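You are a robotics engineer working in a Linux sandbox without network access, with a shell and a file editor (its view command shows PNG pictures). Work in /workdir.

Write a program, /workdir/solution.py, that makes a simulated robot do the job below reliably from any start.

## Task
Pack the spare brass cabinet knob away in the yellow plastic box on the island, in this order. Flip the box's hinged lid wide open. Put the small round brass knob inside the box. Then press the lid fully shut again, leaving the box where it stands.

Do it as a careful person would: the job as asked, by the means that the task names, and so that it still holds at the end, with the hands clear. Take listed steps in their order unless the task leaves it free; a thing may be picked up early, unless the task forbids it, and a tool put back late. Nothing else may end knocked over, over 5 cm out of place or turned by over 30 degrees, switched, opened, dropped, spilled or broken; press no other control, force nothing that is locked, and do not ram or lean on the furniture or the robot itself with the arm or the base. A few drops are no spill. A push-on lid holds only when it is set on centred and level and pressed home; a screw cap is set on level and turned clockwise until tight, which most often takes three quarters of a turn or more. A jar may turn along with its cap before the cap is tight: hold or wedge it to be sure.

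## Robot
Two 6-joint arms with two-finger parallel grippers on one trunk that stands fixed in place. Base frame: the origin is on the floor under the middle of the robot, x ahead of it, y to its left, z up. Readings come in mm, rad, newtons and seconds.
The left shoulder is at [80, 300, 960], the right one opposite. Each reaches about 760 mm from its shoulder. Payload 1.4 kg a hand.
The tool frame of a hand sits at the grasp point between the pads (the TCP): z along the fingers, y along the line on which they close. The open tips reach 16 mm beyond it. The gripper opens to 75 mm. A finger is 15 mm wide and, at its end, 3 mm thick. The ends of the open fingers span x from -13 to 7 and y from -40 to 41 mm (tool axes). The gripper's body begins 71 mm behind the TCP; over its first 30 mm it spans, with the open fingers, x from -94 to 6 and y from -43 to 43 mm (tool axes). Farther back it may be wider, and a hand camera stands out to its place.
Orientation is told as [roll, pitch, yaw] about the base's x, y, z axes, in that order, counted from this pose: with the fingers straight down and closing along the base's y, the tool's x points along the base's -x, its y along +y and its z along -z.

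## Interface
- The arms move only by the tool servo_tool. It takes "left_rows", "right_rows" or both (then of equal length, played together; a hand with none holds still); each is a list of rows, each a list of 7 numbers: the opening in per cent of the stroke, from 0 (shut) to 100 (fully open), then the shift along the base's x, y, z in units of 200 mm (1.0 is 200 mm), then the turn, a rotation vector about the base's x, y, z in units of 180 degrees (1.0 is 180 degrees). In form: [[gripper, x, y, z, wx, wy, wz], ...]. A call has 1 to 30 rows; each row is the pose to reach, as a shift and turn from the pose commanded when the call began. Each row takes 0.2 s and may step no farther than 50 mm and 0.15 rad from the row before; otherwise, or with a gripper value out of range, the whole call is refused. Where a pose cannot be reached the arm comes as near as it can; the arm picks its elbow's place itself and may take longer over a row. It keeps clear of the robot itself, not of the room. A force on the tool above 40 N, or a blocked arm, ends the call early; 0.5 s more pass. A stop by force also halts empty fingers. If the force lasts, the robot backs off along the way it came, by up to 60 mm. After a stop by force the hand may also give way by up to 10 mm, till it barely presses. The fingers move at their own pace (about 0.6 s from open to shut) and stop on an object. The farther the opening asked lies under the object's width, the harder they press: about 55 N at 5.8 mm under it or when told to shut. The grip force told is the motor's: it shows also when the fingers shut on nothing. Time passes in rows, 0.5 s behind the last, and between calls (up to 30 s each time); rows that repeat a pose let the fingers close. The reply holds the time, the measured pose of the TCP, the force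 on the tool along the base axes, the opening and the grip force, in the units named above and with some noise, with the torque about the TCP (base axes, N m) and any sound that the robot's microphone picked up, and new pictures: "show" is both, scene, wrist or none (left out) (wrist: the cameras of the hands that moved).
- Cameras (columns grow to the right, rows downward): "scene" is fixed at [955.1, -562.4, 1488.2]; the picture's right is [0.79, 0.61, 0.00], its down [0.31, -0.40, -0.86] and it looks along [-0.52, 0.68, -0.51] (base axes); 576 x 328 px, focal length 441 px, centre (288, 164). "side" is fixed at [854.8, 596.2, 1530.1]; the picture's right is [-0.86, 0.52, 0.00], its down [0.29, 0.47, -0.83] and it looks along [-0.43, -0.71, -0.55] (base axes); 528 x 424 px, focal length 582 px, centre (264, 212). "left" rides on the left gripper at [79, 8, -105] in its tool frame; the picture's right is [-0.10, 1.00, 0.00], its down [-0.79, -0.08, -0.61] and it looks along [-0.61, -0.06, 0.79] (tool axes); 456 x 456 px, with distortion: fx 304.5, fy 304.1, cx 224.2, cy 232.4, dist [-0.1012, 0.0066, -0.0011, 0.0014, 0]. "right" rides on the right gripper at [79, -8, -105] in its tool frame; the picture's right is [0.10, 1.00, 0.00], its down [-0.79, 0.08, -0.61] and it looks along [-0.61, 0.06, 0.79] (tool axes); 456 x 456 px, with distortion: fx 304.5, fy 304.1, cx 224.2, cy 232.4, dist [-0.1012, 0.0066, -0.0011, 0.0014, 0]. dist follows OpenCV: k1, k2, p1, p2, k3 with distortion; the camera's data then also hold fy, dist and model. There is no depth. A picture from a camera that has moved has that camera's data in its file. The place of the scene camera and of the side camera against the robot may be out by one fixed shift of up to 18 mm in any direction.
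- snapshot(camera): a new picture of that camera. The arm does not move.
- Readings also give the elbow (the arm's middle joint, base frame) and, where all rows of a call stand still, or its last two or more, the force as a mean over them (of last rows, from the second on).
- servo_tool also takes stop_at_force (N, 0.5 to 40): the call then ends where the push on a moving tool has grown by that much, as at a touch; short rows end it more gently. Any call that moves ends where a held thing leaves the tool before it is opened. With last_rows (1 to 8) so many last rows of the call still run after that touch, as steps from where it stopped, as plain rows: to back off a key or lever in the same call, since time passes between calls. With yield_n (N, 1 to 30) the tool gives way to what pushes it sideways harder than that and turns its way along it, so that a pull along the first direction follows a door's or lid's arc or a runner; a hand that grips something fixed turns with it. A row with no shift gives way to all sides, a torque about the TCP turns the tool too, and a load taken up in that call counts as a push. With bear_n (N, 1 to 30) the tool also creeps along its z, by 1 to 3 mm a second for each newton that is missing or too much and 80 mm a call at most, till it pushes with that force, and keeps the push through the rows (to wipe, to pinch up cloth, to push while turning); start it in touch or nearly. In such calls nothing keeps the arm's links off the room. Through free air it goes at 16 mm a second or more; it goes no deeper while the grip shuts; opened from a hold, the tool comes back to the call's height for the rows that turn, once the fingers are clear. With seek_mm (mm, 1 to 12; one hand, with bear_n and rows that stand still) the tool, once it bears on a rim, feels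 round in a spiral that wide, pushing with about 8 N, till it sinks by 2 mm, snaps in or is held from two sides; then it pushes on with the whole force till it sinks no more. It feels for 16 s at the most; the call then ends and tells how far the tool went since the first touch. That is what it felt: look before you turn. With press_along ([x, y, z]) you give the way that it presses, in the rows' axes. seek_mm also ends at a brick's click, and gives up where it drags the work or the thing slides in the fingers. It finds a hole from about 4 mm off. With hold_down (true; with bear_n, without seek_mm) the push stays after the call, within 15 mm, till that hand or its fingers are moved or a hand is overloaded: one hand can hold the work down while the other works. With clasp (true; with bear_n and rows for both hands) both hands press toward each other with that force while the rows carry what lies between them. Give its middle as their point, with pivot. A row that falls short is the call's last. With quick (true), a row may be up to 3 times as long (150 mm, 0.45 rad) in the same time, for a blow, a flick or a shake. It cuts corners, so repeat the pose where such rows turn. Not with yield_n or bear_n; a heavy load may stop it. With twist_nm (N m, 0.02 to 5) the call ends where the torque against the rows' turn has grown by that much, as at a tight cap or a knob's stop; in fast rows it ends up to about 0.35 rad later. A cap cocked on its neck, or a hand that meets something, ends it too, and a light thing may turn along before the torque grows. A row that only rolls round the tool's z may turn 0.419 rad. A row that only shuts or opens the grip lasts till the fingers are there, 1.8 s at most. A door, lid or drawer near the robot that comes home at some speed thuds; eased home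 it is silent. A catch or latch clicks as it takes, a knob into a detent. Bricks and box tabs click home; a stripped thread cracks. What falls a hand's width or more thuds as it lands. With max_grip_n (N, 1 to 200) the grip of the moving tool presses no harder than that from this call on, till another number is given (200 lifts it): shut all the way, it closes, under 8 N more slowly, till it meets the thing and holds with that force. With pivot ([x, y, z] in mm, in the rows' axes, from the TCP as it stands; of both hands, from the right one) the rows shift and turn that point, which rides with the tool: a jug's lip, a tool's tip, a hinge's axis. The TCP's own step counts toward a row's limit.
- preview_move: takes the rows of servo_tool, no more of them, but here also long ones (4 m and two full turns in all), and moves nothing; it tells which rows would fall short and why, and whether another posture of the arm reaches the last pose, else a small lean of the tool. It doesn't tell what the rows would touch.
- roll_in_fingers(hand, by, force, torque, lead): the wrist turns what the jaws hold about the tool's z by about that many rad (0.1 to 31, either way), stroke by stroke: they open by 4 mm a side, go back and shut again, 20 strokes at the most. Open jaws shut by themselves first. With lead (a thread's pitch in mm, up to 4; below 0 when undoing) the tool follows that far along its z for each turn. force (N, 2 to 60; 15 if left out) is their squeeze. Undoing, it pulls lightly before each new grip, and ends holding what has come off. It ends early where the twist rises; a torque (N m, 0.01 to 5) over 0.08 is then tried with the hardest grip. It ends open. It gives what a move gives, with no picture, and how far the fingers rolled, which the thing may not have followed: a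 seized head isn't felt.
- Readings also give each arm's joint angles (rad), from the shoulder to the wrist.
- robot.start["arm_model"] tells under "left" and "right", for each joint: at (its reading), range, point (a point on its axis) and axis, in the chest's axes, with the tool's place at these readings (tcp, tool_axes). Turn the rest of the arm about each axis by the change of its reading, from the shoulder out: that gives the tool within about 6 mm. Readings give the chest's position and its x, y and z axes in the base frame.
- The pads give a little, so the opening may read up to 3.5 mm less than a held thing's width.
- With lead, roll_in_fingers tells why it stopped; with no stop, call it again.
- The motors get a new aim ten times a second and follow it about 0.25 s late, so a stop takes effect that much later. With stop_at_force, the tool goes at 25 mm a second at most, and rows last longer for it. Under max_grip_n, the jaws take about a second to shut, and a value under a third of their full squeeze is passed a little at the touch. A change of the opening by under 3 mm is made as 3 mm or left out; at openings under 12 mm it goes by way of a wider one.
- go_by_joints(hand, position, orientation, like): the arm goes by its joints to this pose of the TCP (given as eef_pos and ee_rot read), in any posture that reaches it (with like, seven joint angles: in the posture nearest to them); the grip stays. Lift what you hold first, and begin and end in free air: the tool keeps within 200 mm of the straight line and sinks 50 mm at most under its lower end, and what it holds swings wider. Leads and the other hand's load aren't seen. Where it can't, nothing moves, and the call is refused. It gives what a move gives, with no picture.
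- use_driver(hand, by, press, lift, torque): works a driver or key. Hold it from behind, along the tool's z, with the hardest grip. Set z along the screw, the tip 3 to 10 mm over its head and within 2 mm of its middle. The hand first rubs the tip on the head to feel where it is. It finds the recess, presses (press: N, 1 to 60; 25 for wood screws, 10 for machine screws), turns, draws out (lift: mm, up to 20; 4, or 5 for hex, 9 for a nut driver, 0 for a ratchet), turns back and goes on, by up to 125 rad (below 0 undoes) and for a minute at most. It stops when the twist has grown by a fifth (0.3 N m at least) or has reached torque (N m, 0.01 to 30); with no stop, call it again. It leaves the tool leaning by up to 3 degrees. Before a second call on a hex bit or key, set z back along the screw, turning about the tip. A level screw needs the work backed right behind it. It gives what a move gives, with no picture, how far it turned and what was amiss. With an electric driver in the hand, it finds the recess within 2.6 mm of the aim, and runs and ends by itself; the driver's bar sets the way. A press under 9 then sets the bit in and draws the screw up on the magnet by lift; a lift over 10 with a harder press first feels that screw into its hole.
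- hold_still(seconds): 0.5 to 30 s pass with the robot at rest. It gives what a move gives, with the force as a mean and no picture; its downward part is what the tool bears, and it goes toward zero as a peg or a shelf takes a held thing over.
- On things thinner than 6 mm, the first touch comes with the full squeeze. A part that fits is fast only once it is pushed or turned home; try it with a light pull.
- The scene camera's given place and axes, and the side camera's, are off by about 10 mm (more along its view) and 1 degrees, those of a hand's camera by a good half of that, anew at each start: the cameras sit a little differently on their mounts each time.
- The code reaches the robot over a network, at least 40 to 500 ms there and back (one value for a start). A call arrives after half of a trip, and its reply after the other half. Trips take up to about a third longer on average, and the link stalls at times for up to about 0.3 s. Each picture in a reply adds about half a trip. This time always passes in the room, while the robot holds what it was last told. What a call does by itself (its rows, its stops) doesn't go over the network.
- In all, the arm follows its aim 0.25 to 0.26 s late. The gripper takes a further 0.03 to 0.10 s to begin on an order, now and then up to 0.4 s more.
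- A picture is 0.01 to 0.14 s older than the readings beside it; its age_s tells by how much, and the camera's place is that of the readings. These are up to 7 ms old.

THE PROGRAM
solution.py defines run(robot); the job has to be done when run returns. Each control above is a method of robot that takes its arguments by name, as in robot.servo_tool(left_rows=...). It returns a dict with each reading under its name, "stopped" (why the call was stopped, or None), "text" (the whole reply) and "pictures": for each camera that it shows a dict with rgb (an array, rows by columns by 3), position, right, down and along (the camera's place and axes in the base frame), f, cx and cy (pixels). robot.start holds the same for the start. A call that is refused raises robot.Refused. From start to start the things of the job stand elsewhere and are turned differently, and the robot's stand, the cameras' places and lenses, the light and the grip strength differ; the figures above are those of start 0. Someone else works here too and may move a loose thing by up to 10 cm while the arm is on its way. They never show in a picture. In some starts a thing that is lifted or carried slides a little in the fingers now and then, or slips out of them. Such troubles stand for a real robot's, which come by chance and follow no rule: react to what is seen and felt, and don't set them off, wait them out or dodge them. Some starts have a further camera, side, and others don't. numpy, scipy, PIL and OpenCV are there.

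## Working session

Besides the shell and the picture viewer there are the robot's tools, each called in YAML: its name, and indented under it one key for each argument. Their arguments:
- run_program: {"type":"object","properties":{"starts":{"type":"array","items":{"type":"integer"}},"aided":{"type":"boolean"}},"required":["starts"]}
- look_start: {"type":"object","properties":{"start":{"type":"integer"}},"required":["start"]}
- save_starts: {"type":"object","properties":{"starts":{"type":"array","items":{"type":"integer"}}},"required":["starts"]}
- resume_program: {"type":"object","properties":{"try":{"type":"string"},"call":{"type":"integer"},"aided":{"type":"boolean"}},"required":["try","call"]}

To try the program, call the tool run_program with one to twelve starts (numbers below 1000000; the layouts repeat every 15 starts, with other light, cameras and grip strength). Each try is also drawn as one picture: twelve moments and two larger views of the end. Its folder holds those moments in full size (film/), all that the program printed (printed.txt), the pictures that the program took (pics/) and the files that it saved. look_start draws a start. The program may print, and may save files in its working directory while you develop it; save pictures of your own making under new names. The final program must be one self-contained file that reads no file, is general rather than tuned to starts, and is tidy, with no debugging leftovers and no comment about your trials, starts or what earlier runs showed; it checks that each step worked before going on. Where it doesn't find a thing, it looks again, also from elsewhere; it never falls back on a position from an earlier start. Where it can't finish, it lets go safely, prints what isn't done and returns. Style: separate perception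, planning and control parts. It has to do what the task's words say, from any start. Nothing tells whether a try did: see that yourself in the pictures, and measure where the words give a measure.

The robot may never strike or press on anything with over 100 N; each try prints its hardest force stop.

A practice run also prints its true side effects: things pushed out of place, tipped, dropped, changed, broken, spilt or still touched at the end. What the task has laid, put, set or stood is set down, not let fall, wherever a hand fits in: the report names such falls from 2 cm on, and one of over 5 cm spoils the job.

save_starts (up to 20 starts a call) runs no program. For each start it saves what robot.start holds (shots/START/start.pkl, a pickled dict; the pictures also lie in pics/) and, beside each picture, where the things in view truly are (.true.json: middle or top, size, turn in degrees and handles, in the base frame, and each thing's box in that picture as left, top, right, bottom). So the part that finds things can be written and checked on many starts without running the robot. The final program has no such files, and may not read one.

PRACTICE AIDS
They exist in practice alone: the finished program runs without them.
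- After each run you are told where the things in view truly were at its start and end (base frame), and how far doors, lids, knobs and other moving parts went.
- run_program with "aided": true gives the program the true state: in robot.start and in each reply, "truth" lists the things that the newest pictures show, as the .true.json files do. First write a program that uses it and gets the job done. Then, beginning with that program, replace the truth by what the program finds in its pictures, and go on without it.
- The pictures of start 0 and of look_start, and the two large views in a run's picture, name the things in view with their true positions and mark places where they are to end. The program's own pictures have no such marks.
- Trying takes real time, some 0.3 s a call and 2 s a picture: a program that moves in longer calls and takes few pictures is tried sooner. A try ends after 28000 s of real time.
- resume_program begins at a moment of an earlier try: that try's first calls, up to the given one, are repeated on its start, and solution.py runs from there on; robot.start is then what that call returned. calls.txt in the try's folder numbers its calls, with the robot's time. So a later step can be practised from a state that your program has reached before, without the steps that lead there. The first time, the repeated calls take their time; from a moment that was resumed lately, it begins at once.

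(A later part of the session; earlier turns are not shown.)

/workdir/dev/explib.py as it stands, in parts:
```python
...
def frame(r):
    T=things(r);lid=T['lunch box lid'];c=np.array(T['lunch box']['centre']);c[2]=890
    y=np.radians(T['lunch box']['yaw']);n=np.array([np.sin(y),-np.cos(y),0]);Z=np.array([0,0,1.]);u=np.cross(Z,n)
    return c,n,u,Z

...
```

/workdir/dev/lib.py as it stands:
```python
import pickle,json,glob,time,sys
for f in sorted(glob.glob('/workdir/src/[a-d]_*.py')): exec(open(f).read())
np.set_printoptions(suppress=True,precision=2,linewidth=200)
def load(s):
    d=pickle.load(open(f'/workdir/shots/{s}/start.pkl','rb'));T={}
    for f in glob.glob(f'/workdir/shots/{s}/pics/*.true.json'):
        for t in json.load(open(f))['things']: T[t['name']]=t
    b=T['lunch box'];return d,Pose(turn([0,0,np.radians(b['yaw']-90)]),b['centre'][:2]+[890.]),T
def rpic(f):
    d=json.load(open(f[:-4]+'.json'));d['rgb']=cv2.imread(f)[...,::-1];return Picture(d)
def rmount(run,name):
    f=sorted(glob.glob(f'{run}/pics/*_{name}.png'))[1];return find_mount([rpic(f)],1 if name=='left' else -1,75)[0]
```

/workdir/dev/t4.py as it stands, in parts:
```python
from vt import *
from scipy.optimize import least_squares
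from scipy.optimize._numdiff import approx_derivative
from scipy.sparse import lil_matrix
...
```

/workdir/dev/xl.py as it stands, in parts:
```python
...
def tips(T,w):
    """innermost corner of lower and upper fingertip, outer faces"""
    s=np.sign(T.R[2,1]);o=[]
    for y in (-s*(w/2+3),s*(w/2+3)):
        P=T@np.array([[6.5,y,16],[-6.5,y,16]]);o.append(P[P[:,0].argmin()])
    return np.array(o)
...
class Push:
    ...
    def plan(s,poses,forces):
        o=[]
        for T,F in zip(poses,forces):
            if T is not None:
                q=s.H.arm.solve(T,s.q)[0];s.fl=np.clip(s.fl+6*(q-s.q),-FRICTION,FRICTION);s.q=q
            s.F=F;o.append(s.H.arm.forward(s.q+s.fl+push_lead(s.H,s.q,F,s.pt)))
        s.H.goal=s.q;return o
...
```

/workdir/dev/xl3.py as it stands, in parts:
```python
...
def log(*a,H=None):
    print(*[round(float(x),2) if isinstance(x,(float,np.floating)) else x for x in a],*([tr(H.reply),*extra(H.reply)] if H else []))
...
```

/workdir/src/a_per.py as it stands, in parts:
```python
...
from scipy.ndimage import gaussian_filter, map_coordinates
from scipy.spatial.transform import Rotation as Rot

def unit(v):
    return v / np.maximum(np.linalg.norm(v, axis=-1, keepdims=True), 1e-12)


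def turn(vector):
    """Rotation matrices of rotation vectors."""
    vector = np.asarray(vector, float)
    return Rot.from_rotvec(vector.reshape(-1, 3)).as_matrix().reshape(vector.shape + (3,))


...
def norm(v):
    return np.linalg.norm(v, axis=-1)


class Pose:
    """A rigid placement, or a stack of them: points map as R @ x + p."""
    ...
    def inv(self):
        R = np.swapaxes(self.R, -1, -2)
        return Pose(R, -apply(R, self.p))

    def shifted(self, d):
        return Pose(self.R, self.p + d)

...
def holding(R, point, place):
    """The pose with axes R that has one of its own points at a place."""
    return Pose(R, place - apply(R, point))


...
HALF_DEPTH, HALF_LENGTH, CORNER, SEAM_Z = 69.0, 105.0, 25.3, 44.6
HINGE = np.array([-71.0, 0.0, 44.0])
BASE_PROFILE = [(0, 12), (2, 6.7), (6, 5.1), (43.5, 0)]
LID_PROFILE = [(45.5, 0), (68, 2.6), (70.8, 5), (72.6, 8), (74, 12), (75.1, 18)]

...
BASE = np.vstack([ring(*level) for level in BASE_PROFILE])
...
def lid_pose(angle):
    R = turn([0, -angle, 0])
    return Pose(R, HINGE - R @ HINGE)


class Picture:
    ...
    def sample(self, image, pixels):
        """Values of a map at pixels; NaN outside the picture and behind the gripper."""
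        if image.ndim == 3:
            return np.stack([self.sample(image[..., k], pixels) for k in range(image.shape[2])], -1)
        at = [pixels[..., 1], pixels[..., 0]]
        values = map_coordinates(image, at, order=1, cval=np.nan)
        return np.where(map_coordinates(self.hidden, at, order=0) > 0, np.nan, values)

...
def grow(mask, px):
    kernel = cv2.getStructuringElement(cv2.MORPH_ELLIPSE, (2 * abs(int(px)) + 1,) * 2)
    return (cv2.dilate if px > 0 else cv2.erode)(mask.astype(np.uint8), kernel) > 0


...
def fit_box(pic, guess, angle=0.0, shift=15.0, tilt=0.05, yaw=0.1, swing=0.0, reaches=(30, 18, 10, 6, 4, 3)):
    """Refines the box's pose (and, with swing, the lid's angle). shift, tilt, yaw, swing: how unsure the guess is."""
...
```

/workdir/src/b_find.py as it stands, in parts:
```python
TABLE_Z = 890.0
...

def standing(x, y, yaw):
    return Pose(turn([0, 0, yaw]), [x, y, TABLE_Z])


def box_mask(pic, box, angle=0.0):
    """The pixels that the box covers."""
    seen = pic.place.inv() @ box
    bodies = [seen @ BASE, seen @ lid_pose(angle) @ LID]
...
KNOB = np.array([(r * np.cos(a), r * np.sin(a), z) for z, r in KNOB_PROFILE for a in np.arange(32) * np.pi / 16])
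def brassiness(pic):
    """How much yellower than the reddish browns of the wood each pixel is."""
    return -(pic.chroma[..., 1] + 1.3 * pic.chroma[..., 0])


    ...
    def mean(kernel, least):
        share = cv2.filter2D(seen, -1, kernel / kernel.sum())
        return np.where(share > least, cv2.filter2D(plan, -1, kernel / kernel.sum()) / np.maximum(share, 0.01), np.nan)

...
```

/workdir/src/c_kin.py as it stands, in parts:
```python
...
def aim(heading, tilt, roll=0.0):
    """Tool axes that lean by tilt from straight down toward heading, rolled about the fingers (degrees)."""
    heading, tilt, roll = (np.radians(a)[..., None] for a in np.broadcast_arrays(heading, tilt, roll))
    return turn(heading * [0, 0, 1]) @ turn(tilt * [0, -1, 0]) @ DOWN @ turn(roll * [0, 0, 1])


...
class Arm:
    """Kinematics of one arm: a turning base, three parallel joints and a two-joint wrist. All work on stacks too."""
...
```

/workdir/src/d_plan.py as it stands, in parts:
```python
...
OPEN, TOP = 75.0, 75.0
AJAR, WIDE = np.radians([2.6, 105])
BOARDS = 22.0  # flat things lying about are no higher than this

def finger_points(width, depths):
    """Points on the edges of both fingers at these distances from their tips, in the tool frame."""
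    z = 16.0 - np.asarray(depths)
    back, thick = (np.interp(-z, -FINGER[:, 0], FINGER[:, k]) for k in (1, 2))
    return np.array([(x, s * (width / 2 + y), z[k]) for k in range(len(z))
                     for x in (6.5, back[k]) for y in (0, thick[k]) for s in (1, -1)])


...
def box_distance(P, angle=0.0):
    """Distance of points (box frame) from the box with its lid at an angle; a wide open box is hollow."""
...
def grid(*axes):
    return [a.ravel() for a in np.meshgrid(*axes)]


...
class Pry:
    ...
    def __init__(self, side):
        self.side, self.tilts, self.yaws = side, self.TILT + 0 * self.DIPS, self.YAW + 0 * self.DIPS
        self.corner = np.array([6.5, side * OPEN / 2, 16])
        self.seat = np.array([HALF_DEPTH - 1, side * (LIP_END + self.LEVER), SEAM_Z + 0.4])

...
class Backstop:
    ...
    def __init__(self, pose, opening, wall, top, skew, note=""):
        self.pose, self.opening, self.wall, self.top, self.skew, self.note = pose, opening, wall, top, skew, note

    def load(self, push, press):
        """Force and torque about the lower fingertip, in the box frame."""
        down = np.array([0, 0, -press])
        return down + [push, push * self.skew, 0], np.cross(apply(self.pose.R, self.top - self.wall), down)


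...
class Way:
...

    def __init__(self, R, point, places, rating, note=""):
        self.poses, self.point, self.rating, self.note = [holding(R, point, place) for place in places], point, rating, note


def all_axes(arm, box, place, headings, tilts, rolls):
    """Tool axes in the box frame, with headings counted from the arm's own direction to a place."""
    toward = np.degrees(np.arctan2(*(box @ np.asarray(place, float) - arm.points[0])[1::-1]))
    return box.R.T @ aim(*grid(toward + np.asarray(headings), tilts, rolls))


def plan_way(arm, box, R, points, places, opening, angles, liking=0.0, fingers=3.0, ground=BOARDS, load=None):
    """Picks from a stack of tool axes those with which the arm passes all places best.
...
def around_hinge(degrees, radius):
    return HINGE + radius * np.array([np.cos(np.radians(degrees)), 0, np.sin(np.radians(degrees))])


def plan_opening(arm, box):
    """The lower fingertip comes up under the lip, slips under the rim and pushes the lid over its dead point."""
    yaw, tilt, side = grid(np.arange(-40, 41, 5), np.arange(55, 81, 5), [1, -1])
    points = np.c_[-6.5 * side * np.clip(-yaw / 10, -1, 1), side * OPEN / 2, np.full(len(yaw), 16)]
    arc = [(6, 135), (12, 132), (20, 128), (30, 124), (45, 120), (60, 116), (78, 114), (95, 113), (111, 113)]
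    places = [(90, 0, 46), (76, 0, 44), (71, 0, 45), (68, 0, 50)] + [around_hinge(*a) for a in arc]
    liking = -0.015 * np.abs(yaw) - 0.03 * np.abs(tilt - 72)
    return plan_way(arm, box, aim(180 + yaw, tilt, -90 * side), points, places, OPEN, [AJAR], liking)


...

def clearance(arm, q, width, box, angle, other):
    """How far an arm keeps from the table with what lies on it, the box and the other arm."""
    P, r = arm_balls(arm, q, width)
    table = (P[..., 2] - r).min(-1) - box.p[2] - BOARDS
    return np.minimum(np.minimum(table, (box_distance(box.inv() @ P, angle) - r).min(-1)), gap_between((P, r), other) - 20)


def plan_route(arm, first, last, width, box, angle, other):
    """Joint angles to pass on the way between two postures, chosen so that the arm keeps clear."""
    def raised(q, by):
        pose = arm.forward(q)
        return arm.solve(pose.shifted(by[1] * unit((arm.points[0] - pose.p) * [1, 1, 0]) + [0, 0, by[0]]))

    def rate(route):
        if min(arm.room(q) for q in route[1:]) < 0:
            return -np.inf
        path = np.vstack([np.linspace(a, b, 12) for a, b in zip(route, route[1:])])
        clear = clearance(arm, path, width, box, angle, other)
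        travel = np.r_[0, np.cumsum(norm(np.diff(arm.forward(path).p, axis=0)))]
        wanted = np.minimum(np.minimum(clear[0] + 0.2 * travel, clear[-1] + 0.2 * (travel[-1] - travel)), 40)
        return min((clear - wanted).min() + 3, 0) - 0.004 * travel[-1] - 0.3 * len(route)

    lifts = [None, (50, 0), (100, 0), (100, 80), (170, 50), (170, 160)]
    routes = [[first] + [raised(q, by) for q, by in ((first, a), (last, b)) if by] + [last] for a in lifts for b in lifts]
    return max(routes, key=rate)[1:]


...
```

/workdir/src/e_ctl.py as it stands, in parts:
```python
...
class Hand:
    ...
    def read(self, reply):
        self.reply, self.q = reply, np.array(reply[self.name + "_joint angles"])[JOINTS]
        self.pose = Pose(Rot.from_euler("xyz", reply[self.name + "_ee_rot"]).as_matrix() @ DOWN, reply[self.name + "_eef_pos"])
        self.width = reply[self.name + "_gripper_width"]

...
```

```bash
cd /workdir && python - <<'EOF'
s=open('src/b_find.py').read()
s+='''

def fit_knob(pic, place):
    """The knob's pose from its outline in a close picture, given a rough place; None if it isn't there."""
    X = pic.place.inv() @ (place + [0, 0, 10])
    centre, radius = pic.pixels(X), 16 * pic.f[0] / max(X[2], 60)
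    v, u = np.indices(pic.hidden.shape)
    off, brass = np.hypot(u - centre[0], v - centre[1]) / radius, brassiness(pic)
    near, around = (off < 0.8) & (pic.hidden == 0), (off > 1.8) & (off < 3) & (pic.hidden == 0)
    if near.sum() < 30 or around.sum() < 30:
        return None
    table, metal = np.median(brass[around]), np.percentile(brass[near], 70)
    mask = grow(grow((brass > table + 0.42 * (metal - table)) & (off < 2.2) & (pic.hidden == 0), -1), 1)
    count, labels = cv2.connectedComponents(grow(mask, 2).astype(np.uint8))
    if metal < table + 0.2 or count < 2:
        return None
    pixels = np.argwhere(mask & (labels == 1 + np.bincount(labels[near], minlength=count)[1:].argmax()))[:, ::-1]
    directions = turn(np.arange(32)[:, None] * [0, 0, np.pi / 16])[:, :2, 0]
    extent = pixels @ directions.T
    free = pic.sample(0.0 * pic.hidden, pixels[extent.argmax(0)] + 3 * directions) == 0
    if free.sum() < 16:
        return None
    directions, extent = directions[free], extent.max(0)[free] + 0.5

    def fit(pose, penalty):
        def moved(x):
            return Pose(turn([x[3], x[4], x[5]]) @ pose.R, pose.p + x[:3])

        def misses(x):
            model = (pic.pixels(pic.place.inv() @ moved(x) @ KNOB) @ directions.T).max(0)
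            return np.r_[(model - extent) * 25 / radius, x / [60, 60, 8, 0.05, 0.05, 0.5]]

        result = least_squares(misses, np.zeros(6), loss="soft_l1", x_scale=[1, 1, 1, 0.03, 0.03, 0.03], max_nfev=25)
        return result.cost / len(extent) + penalty, moved(result.x)

    fits = [fit(Pose(p=place), 0)]
    if fits[0][0] > 0.35:
        fits += [fit(Pose(turn([np.pi, 0, 0]), place + [0, 0, 26]), 0.2)]
        fits += [fit(holding(turn([0, 0, a]) @ turn([0, 1.95, 0]), [0, 0, 9], place + [0, 0, 13]), 0.2) for a in np.arange(6) * np.pi / 3]
    cost, pose = min(fits, key=lambda pair: pair[0])
    log('  knob fit', fits[0][0], cost, pose.p, pose.R[2, 2], radius)
    return pose if cost < 2.5 else None


def fit_lid(pic, box):
    """Fits the box where it was, with its lid down or wide open, whichever the picture shows."""
    fits = [fit for fit in (fit_box(pic, box), fit_box(pic, box, WIDE, swing=0.1)) if fit and fit.support > 0.45]
    return max(fits, key=lambda fit: fit.count * fit.support, default=None)
'''
s=s.replace('''def standing(x, y, yaw):
    return Pose(turn([0, 0, yaw]), [x, y, TABLE_Z])
''','''def standing(x, y, yaw):
    return Pose(turn([0, 0, yaw]), [x, y, TABLE_Z])


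def levelled(box, z=TABLE_Z):
    return standing(*box.p[:2], np.arctan2(box.R[1, 0], box.R[0, 0])).shifted([0, 0, z - TABLE_Z])
''')
open('src/b_find.py','w').write(s)

s=open('src/a_per.py').read()
s=s.replace("from scipy.spatial.transform","from scipy.optimize import least_squares\nfrom scipy.spatial.transform")
s=s.replace("HINGE = np.array([-71.0, 0.0, 44.0])\n","HINGE = np.array([-71.0, 0.0, 44.0])\nAJAR, WIDE = np.radians([2.6, 105])  # the lid resting on its catch, and at its stop\n")
open('src/a_per.py','w').write(s)

s=open('src/d_plan.py').read()
s=s.replace("AJAR, WIDE = np.radians([2.6, 105])\n","")
a=s.index('def plan_opening');b=s.index('def clearance')
s=s[:a]+'''def best_of(ways):
    return max(filter(None, ways), key=lambda way: way.rating, default=None)


def plan_opening(arm, box):
    """The lower fingertip comes up under the lip, slips under the rim and pushes the lid over its dead point."""
    yaw, tilt, side = grid(np.arange(-40, 41, 5), np.arange(55, 81, 5), [1, -1])
    points = np.c_[-6.5 * side * np.clip(-yaw / 10, -1, 1), side * OPEN / 2, np.full(len(yaw), 16)]
    arc = [(6, 134), (12, 130), (20, 126), (30, 122), (45, 119), (60, 116), (78, 114), (95, 113), (113, 113)]
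    places = [(92, 0, 42), (70, 0, 41), (69, 0, 45), (66, 0, 51)] + [around_hinge(*a) for a in arc]
    liking = -0.015 * np.abs(yaw) - 0.03 * np.abs(tilt - 72)
    return plan_way(arm, box, aim(180 + yaw, tilt, -90 * side), points, places, OPEN, [AJAR], liking)


def plan_closing(arm, box):
    """The shut fingers reach behind the open lid and draw it forward until it tips."""
    R = all_axes(arm, box, [-120, 0, 0], np.arange(-90, 91, 12), np.arange(20, 101, 10), np.arange(-180, 180, 30))
    angles, ways = np.radians([105, 105, 105, 92, 78, 64, 52]), []
    for gap in (8, 18, 30):
        for x, y in ((25, 0), (15, -60), (15, 60), (35, -72), (35, 72)):
            places = np.array([lid_pose(a) @ np.array([x, y, TOP + gap]) for a in angles])
            places[:2] += 10 * lid_pose(WIDE).R[:, 2]
            places = places - R[:, None, :, 2] * np.r_[45, np.zeros(6)][:, None]
            ways.append(plan_way(arm, box, R, [0, 0, 16], places, 0, angles, -0.02 * gap - 0.002 * abs(y), fingers=0))
        if best_of(ways) and best_of(ways).rating > 1:
            break
    return best_of(ways)


def plan_pressing(arm, box):
    """The shut fingers press on the lid's top, near its front."""
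    R = all_axes(arm, box, [40, 0, 0], np.arange(-40, 41, 10), np.arange(0, 61, 5), np.arange(-90, 91, 30))
    corners = finger_points(0, [0])
    points = corners[(R[:, 2] @ corners.T).argmin(1)] * [1, 0, 1]
    return plan_way(arm, box, R, points, [(40, 0, TOP + 30), (40, 0, TOP)], 0, [AJAR, 0], load=[0, 0, -28])


KNOB_HOLD, KNOB_GAP, FLOOR = 12.0, 60.0, 3.0  # the fingertips' height on the knob, the opening around it, the box's floor
CARRY = 60.0  # the height of the knob's underside on its way
FLOOR_SPOTS = np.array(grid([-25, 0, 25], [-56, -28, 0, 28, 56], [FLOOR])).T


def knob_points(R):
    """Where the middle of the knob's underside lies in the tool frame when fingers with these axes hold its foot."""
    lowest = np.where(R[:, 2, :1] > 0, [-6.5, 0, 16], [6.5, 0, 16])
    along = R[:, 2] * [1, 0, 1]
    middle = unit(np.array([-0.38, 0, -0.92]))
    foot = np.array([0, 0, 16]) + middle * ((24.5 - KNOB_HOLD + ((lowest - [0, 0, 16]) * along).sum(1)) / (along @ middle))[:, None]
    return foot - 24.5 * R[:, 2]


def level_axes(arm, box, place):
    """Tool axes whose jaws close about level."""
    R = all_axes(arm, box, place, np.arange(-80, 81, 8), np.arange(2, 61, 3), np.arange(-90, 91, 8) + 2)
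    return R[(np.abs(R[:, 2, 1]) < 0.17) & (R[:, 2, 0] < 0.2)]


def plan_picking(arm, box, knob, angle):
    """The fingers come down on either side of the knob, which stands at this place of the box frame."""
    R = level_axes(arm, box, knob)
    places = knob + [0, 0, 1] * np.array([[CARRY], [0]])
    liking = 1.0 * -R[:, 2, 2] - 4 * np.abs(R[:, 2, 1])
    return plan_way(arm, box, R, knob_points(R), places, KNOB_GAP, [angle] * 2, liking, fingers=6, ground=4)


def plan_placing(arm, box, picking, spots=FLOOR_SPOTS, angle=WIDE):
    """The knob, held as it was picked, goes down onto the best of these spots of the box frame."""
    R, ways = level_axes(arm, box, spots.mean(0)), []
    lean = np.arccos(np.clip(R[:, 2] @ picking.poses[0].R[2], -1, 1))
    R, lean = R[lean < 0.8], lean[lean < 0.8]
    for spot in spots:
        places = np.array([[*spot[:2], z] for z in (CARRY, 30, spot[2])]) + np.maximum(16 * np.sin(lean) - 4, 0)[:, None, None] * [0, 0, 1]
        liking = -1.2 * lean - 4 * np.abs(R[:, 2, 1]) - 0.004 * norm((spot - spots.mean(0)) * [2, 1, 0])
        ways.append(plan_way(arm, box, R, picking.point, places, 35, [angle] * 3, liking, fingers=6, ground=7))
    return best_of(ways)


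def plan_packing(arms, box, knob):
    """Which arm best takes the knob from a place into the open box: a rating, its name, and its two ways."""
    plans = [(-np.inf, None, None, None)]
    for name, arm in arms.items():
        picking = plan_picking(arm, box, knob, WIDE)
        placing = picking and plan_placing(arm, box, picking)
        if placing:
            plans.append((min(picking.rating - 1, placing.rating), name, picking, placing))
    return max(plans, key=lambda plan: plan[0])


def plan_relay(arms, box, knob, angle):
    """Like plan_packing, but the ways lead to a spot on the island from where the knob is easier to pack."""
    corners, start = box @ BASE, box @ knob
    xs = np.linspace(corners[:, 0].min() + 25, max(corners[:, 0].min() + 25, min(start[0], box.p[0] + 30)), 3)
    spots = box.inv() @ np.array(grid(np.unique(xs), box.p[1] + np.array([-260, -200, -150, 150, 200]), [box.p[2]])).T
    spots = spots[box_distance(spots[:, None] + [0, 0, 1] * np.array([[20], [110], [170]]), WIDE).min(1) > 55]
    plans = [(-np.inf, None, None, None)]
    for name, arm in arms.items():
        picking = plan_picking(arm, box, knob, angle)
        for spot in spots if picking else []:
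            placing = plan_placing(arm, box, picking, spot[None], angle)
            if placing and placing.rating > plans[-1][0]:
                rating = min(placing.rating, plan_packing(arms, box, spot)[0]) - 0.001 * norm(spot - knob)
                plans = sorted(plans + [(rating, name, picking, placing)], key=lambda plan: plan[0])
    return plans[-1]


'''+s[b:]
s=s.replace("lifts = [None, (50, 0), (100, 0), (100, 80), (170, 50), (170, 160)]","lifts = [None, (50, 0), (10, 90), (10, 170), (100, 0), (100, 80), (170, 50), (170, 160)]")
s=s.replace("""    def __init__(self, R, point, places, rating, note=""):
        self.poses, self.point, self.rating, self.note = [holding(R, point, place) for place in places], point, rating, note""","""    def __init__(self, R, point, places, rating, note=""):
        self.poses, self.point, self.places, self.rating = [holding(R, point, place) for place in places], point, places, rating
        self.note = note""")
open('src/d_plan.py','w').write(s)
EOF
cat > dev/s14.py <<'EOF'
exec(open('/workdir/dev/lib.py').read())
np.set_printoptions(precision=1)
which=sys.argv[1]
for s in map(int,sys.argv[2:]) if sys.argv[2:] else range(15):
    d,box,T=load(s);arms={n:Arm(d,n) for n in ('left','right')};t=time.time()
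    knob=box.inv()@np.array(T['brass cabinet knob']['centre'][:2]+[890.])
    if which=='knob':
        r,n,w,w2=plan_packing(arms,box,knob);print(s,'%.2f'%r,n,w and w.note[:56],'|',w2 and w2.note[:56],'%.1f'%(time.time()-t))
        if r<0.7:
            r,n,w,w2=plan_relay(arms,box,knob,0);print('   relay %.2f'%r,n,w and w.note[:56],'|',w2 and w2.note[:56],w2 and box@w2.places[-1],'%.1f'%(time.time()-t))
    else:
        f=dict(open=plan_opening,close=plan_closing,press=plan_pressing)[which]
        W=[(f(a,box),n) for n,a in arms.items()];w,n=max(W,key=lambda x:x[0].rating if x[0] else -99)
        print(s,n,w and w.note,[x[0] and round(float(x[0].rating),1) for x in W],'%.1f'%(time.time()-t))
EOF
python dev/s14.py close & python dev/s14.py knob > /tmp/k.txt; wait; cat /tmp/k.txt
```

```text
0 right r 1.72 room 0.44 spare 51 clear 15 low 27 tilt 80 z [ 0.5 -0.9 -0.2] y [0.8 0.4 0.5] at [-48.8  60.  135.8] [None, 1.7] 1.0
1 left r 1.28 room 0.22 spare 110 clear 10 low 66 tilt 90 z [-0.2  1.  -0. ] y [-0. -0. -1.] at [-44.4 -72.  157.7] [1.3, None] 1.3
2 right r 2.04 room 0.34 spare 53 clear 21 low 50 tilt 70 z [ 0.9 -0.1 -0.3] y [ 0.2 -0.5  0.8] at [-42.6   0.  143.7] [1.5, 2.0] 0.8
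3 right r 2.04 room 0.93 spare 118 clear 20 low 85 tilt 70 z [ 0.8 -0.4 -0.3] y [0.5 0.3 0.8] at [-42.6   0.  143.7] [1.8, 2.0] 0.9
4 right r 2.04 room 0.28 spare 101 clear 20 low 104 tilt 60 z [ 0.9 -0.  -0.5] y [ 0.5 -0.   0.9] at [-42.6   0.  143.7] [1.4, 2.0] 0.9
5 left r 1.94 room 0.21 spare 45 clear 17 low 33 tilt 80 z [ 0.7  0.7 -0.2] y [ 0.3 -0.4 -0.9] at [-42.6   0.  143.7] [1.9, None] 1.2
6 right r 2.04 room 0.21 spare 55 clear 21 low 61 tilt 80 z [ 0.9 -0.4 -0.2] y [0.4 0.4 0.9] at [-42.6   0.  143.7] [1.3, 2.0] 1.2
7 right r 1.32 room 0.41 spare 33 clear 9 low 16 tilt 90 z [ 0.3 -1.  -0. ] y [1.  0.3 0. ] at [-36.5  72.  151.5] [None, 1.3] 0.8
8 left r 2.04 room 0.51 spare 209 clear 22 low 88 tilt 70 z [ 0.9  0.2 -0.3] y [-0.3 -0.1 -0.9] at [-42.6   0.  143.7] [2.0, 1.8] 1.0
9 left r 1.58 room 0.19 spare 36 clear 13 low 27 tilt 80 z [ 0.3  0.9 -0.2] y [-0.8  0.2 -0.5] at [-48.8 -60.  135.8] [1.6, None] 1.1
10 left r 1.07 room 0.17 spare 23 clear 8 low 23 tilt 80 z [ 0.1  1.  -0.2] y [ 0.5 -0.2 -0.9] at [-48.8 -60.  135.8] [1.1, None] 1.0
11 right r 2.04 room 0.35 spare 73 clear 20 low 104 tilt 60 z [ 0.9 -0.1 -0.5] y [ 0.5 -0.   0.9] at [-42.6   0.  143.7] [1.5, 2.0] 0.9
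12 left r 2.04 room 0.66 spare 118 clear 22 low 85 tilt 70 z [ 0.9  0.3 -0.3] y [-0.5  0.4 -0.8] at [-42.6   0.  143.7] [2.0, 1.8] 0.9
13 right r 1.34 room 0.52 spare 37 clear 11 low 19 tilt 90 z [-0.1 -1.  -0. ] y [ 0.9 -0.1  0.5] at [-44.4  72.  157.7] [None, 1.3] 1.2
14 left r 1.68 room 0.35 spare 44 clear 11 low 88 tilt 70 z [ 0.3  0.9 -0.3] y [-0.1 -0.3 -0.9] at [-42.6   0.  143.7] [1.7, None] 0.8
0 -0.66 right r 0.34 room 0.06 spare 6 clear 11 low 3 tilt 56 z [ 0.1  | r 1.74 room 0.48 spare 34 clear 21 low 11 tilt 53 z [-0. 0.2
   relay 1.75 right r 2.23 room 0.37 spare 25 clear 48 low 4 tilt 56 z [-0.3 | r 2.01 room 0.98 spare 94 clear 35 low 23 tilt 47 z [-0. [510.8 -70.  890. ] 3.7
1 1.69 right r 3.07 room 0.57 spare 44 clear 247 low 69 tilt 29 z [-0 | r 1.69 room 0.46 spare 32 clear 19 low 33 tilt 44 z [-0. 0.5
2 1.86 right r 3.05 room 0.54 spare 40 clear 138 low 63 tilt 32 z [ 0 | r 1.86 room 0.49 spare 35 clear 19 low 25 tilt 47 z [ 0. 0.6
3 1.43 left r 2.43 room 0.31 spare 20 clear 18 low 19 tilt 50 z [-0. | r 2.18 room 0.98 spare 171 clear 21 low 19 tilt 50 z [-0 1.9
4 1.97 right r 2.97 room 0.56 spare 42 clear 19 low 49 tilt 38 z [ 0. | r 2.20 room 0.79 spare 96 clear 22 low 49 tilt 38 z [ 0. 1.7
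5 1.87 right r 3.12 room 0.42 spare 35 clear 63 low 80 tilt 23 z [-0. | r 1.87 room 0.48 spare 34 clear 21 low 47 tilt 38 z [-0. 0.8
6 1.88 right r 2.88 room 0.20 spare 42 clear 28 low 27 tilt 47 z [ 0. | r 2.20 room 0.62 spare 48 clear 20 low 27 tilt 47 z [ 0. 0.7
7 0.62 right r 3.16 room 0.32 spare 39 clear 212 low 83 tilt 17 z [-0 | r 0.62 room 0.21 spare 13 clear 12 low 18 tilt 50 z [-0. 0.4
   relay 1.62 right r 3.16 room 0.32 spare 39 clear 248 low 83 tilt 17 z [-0 | r 1.89 room 0.53 spare 39 clear 40 low 58 tilt 32 z [-0. [537.7 -62.  890.1] 3.0
8 2.06 right r 3.16 room 0.31 spare 35 clear 110 low 83 tilt 17 z [ 0 | r 2.06 room 0.42 spare 34 clear 32 low 79 tilt 23 z [-0. 1.6
9 1.69 left r 2.69 room 0.41 spare 28 clear 92 low 19 tilt 50 z [ 0. | r 2.18 room 0.93 spare 88 clear 22 low 19 tilt 50 z [ 0. 1.5
10 1.81 left r 2.81 room 0.50 spare 36 clear 16 low 42 tilt 41 z [-0. | r 2.20 room 0.93 spare 87 clear 20 low 42 tilt 41 z [-0. 1.9
11 1.92 right r 2.92 room 0.47 spare 38 clear 25 low 34 tilt 44 z [ 0. | r 2.20 room 0.63 spare 52 clear 22 low 34 tilt 44 z [-0. 1.3
12 1.80 right r 3.19 room 0.20 spare 58 clear 95 low 85 tilt 8 z [-0.  | r 1.80 room 0.48 spare 34 clear 29 low 73 tilt 26 z [-0. 1.3
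13 0.85 right r 1.85 room 0.35 spare 23 clear 11 low 4 tilt 56 z [-0.2 | r 1.70 room 0.43 spare 30 clear 19 low 11 tilt 53 z [-0. 0.3
14 2.02 left r 3.02 room 0.60 spare 46 clear 90 low 56 tilt 35 z [ 0. | r 2.20 room 0.45 spare 68 clear 30 low 56 tilt 35 z [-0. 2.1
```

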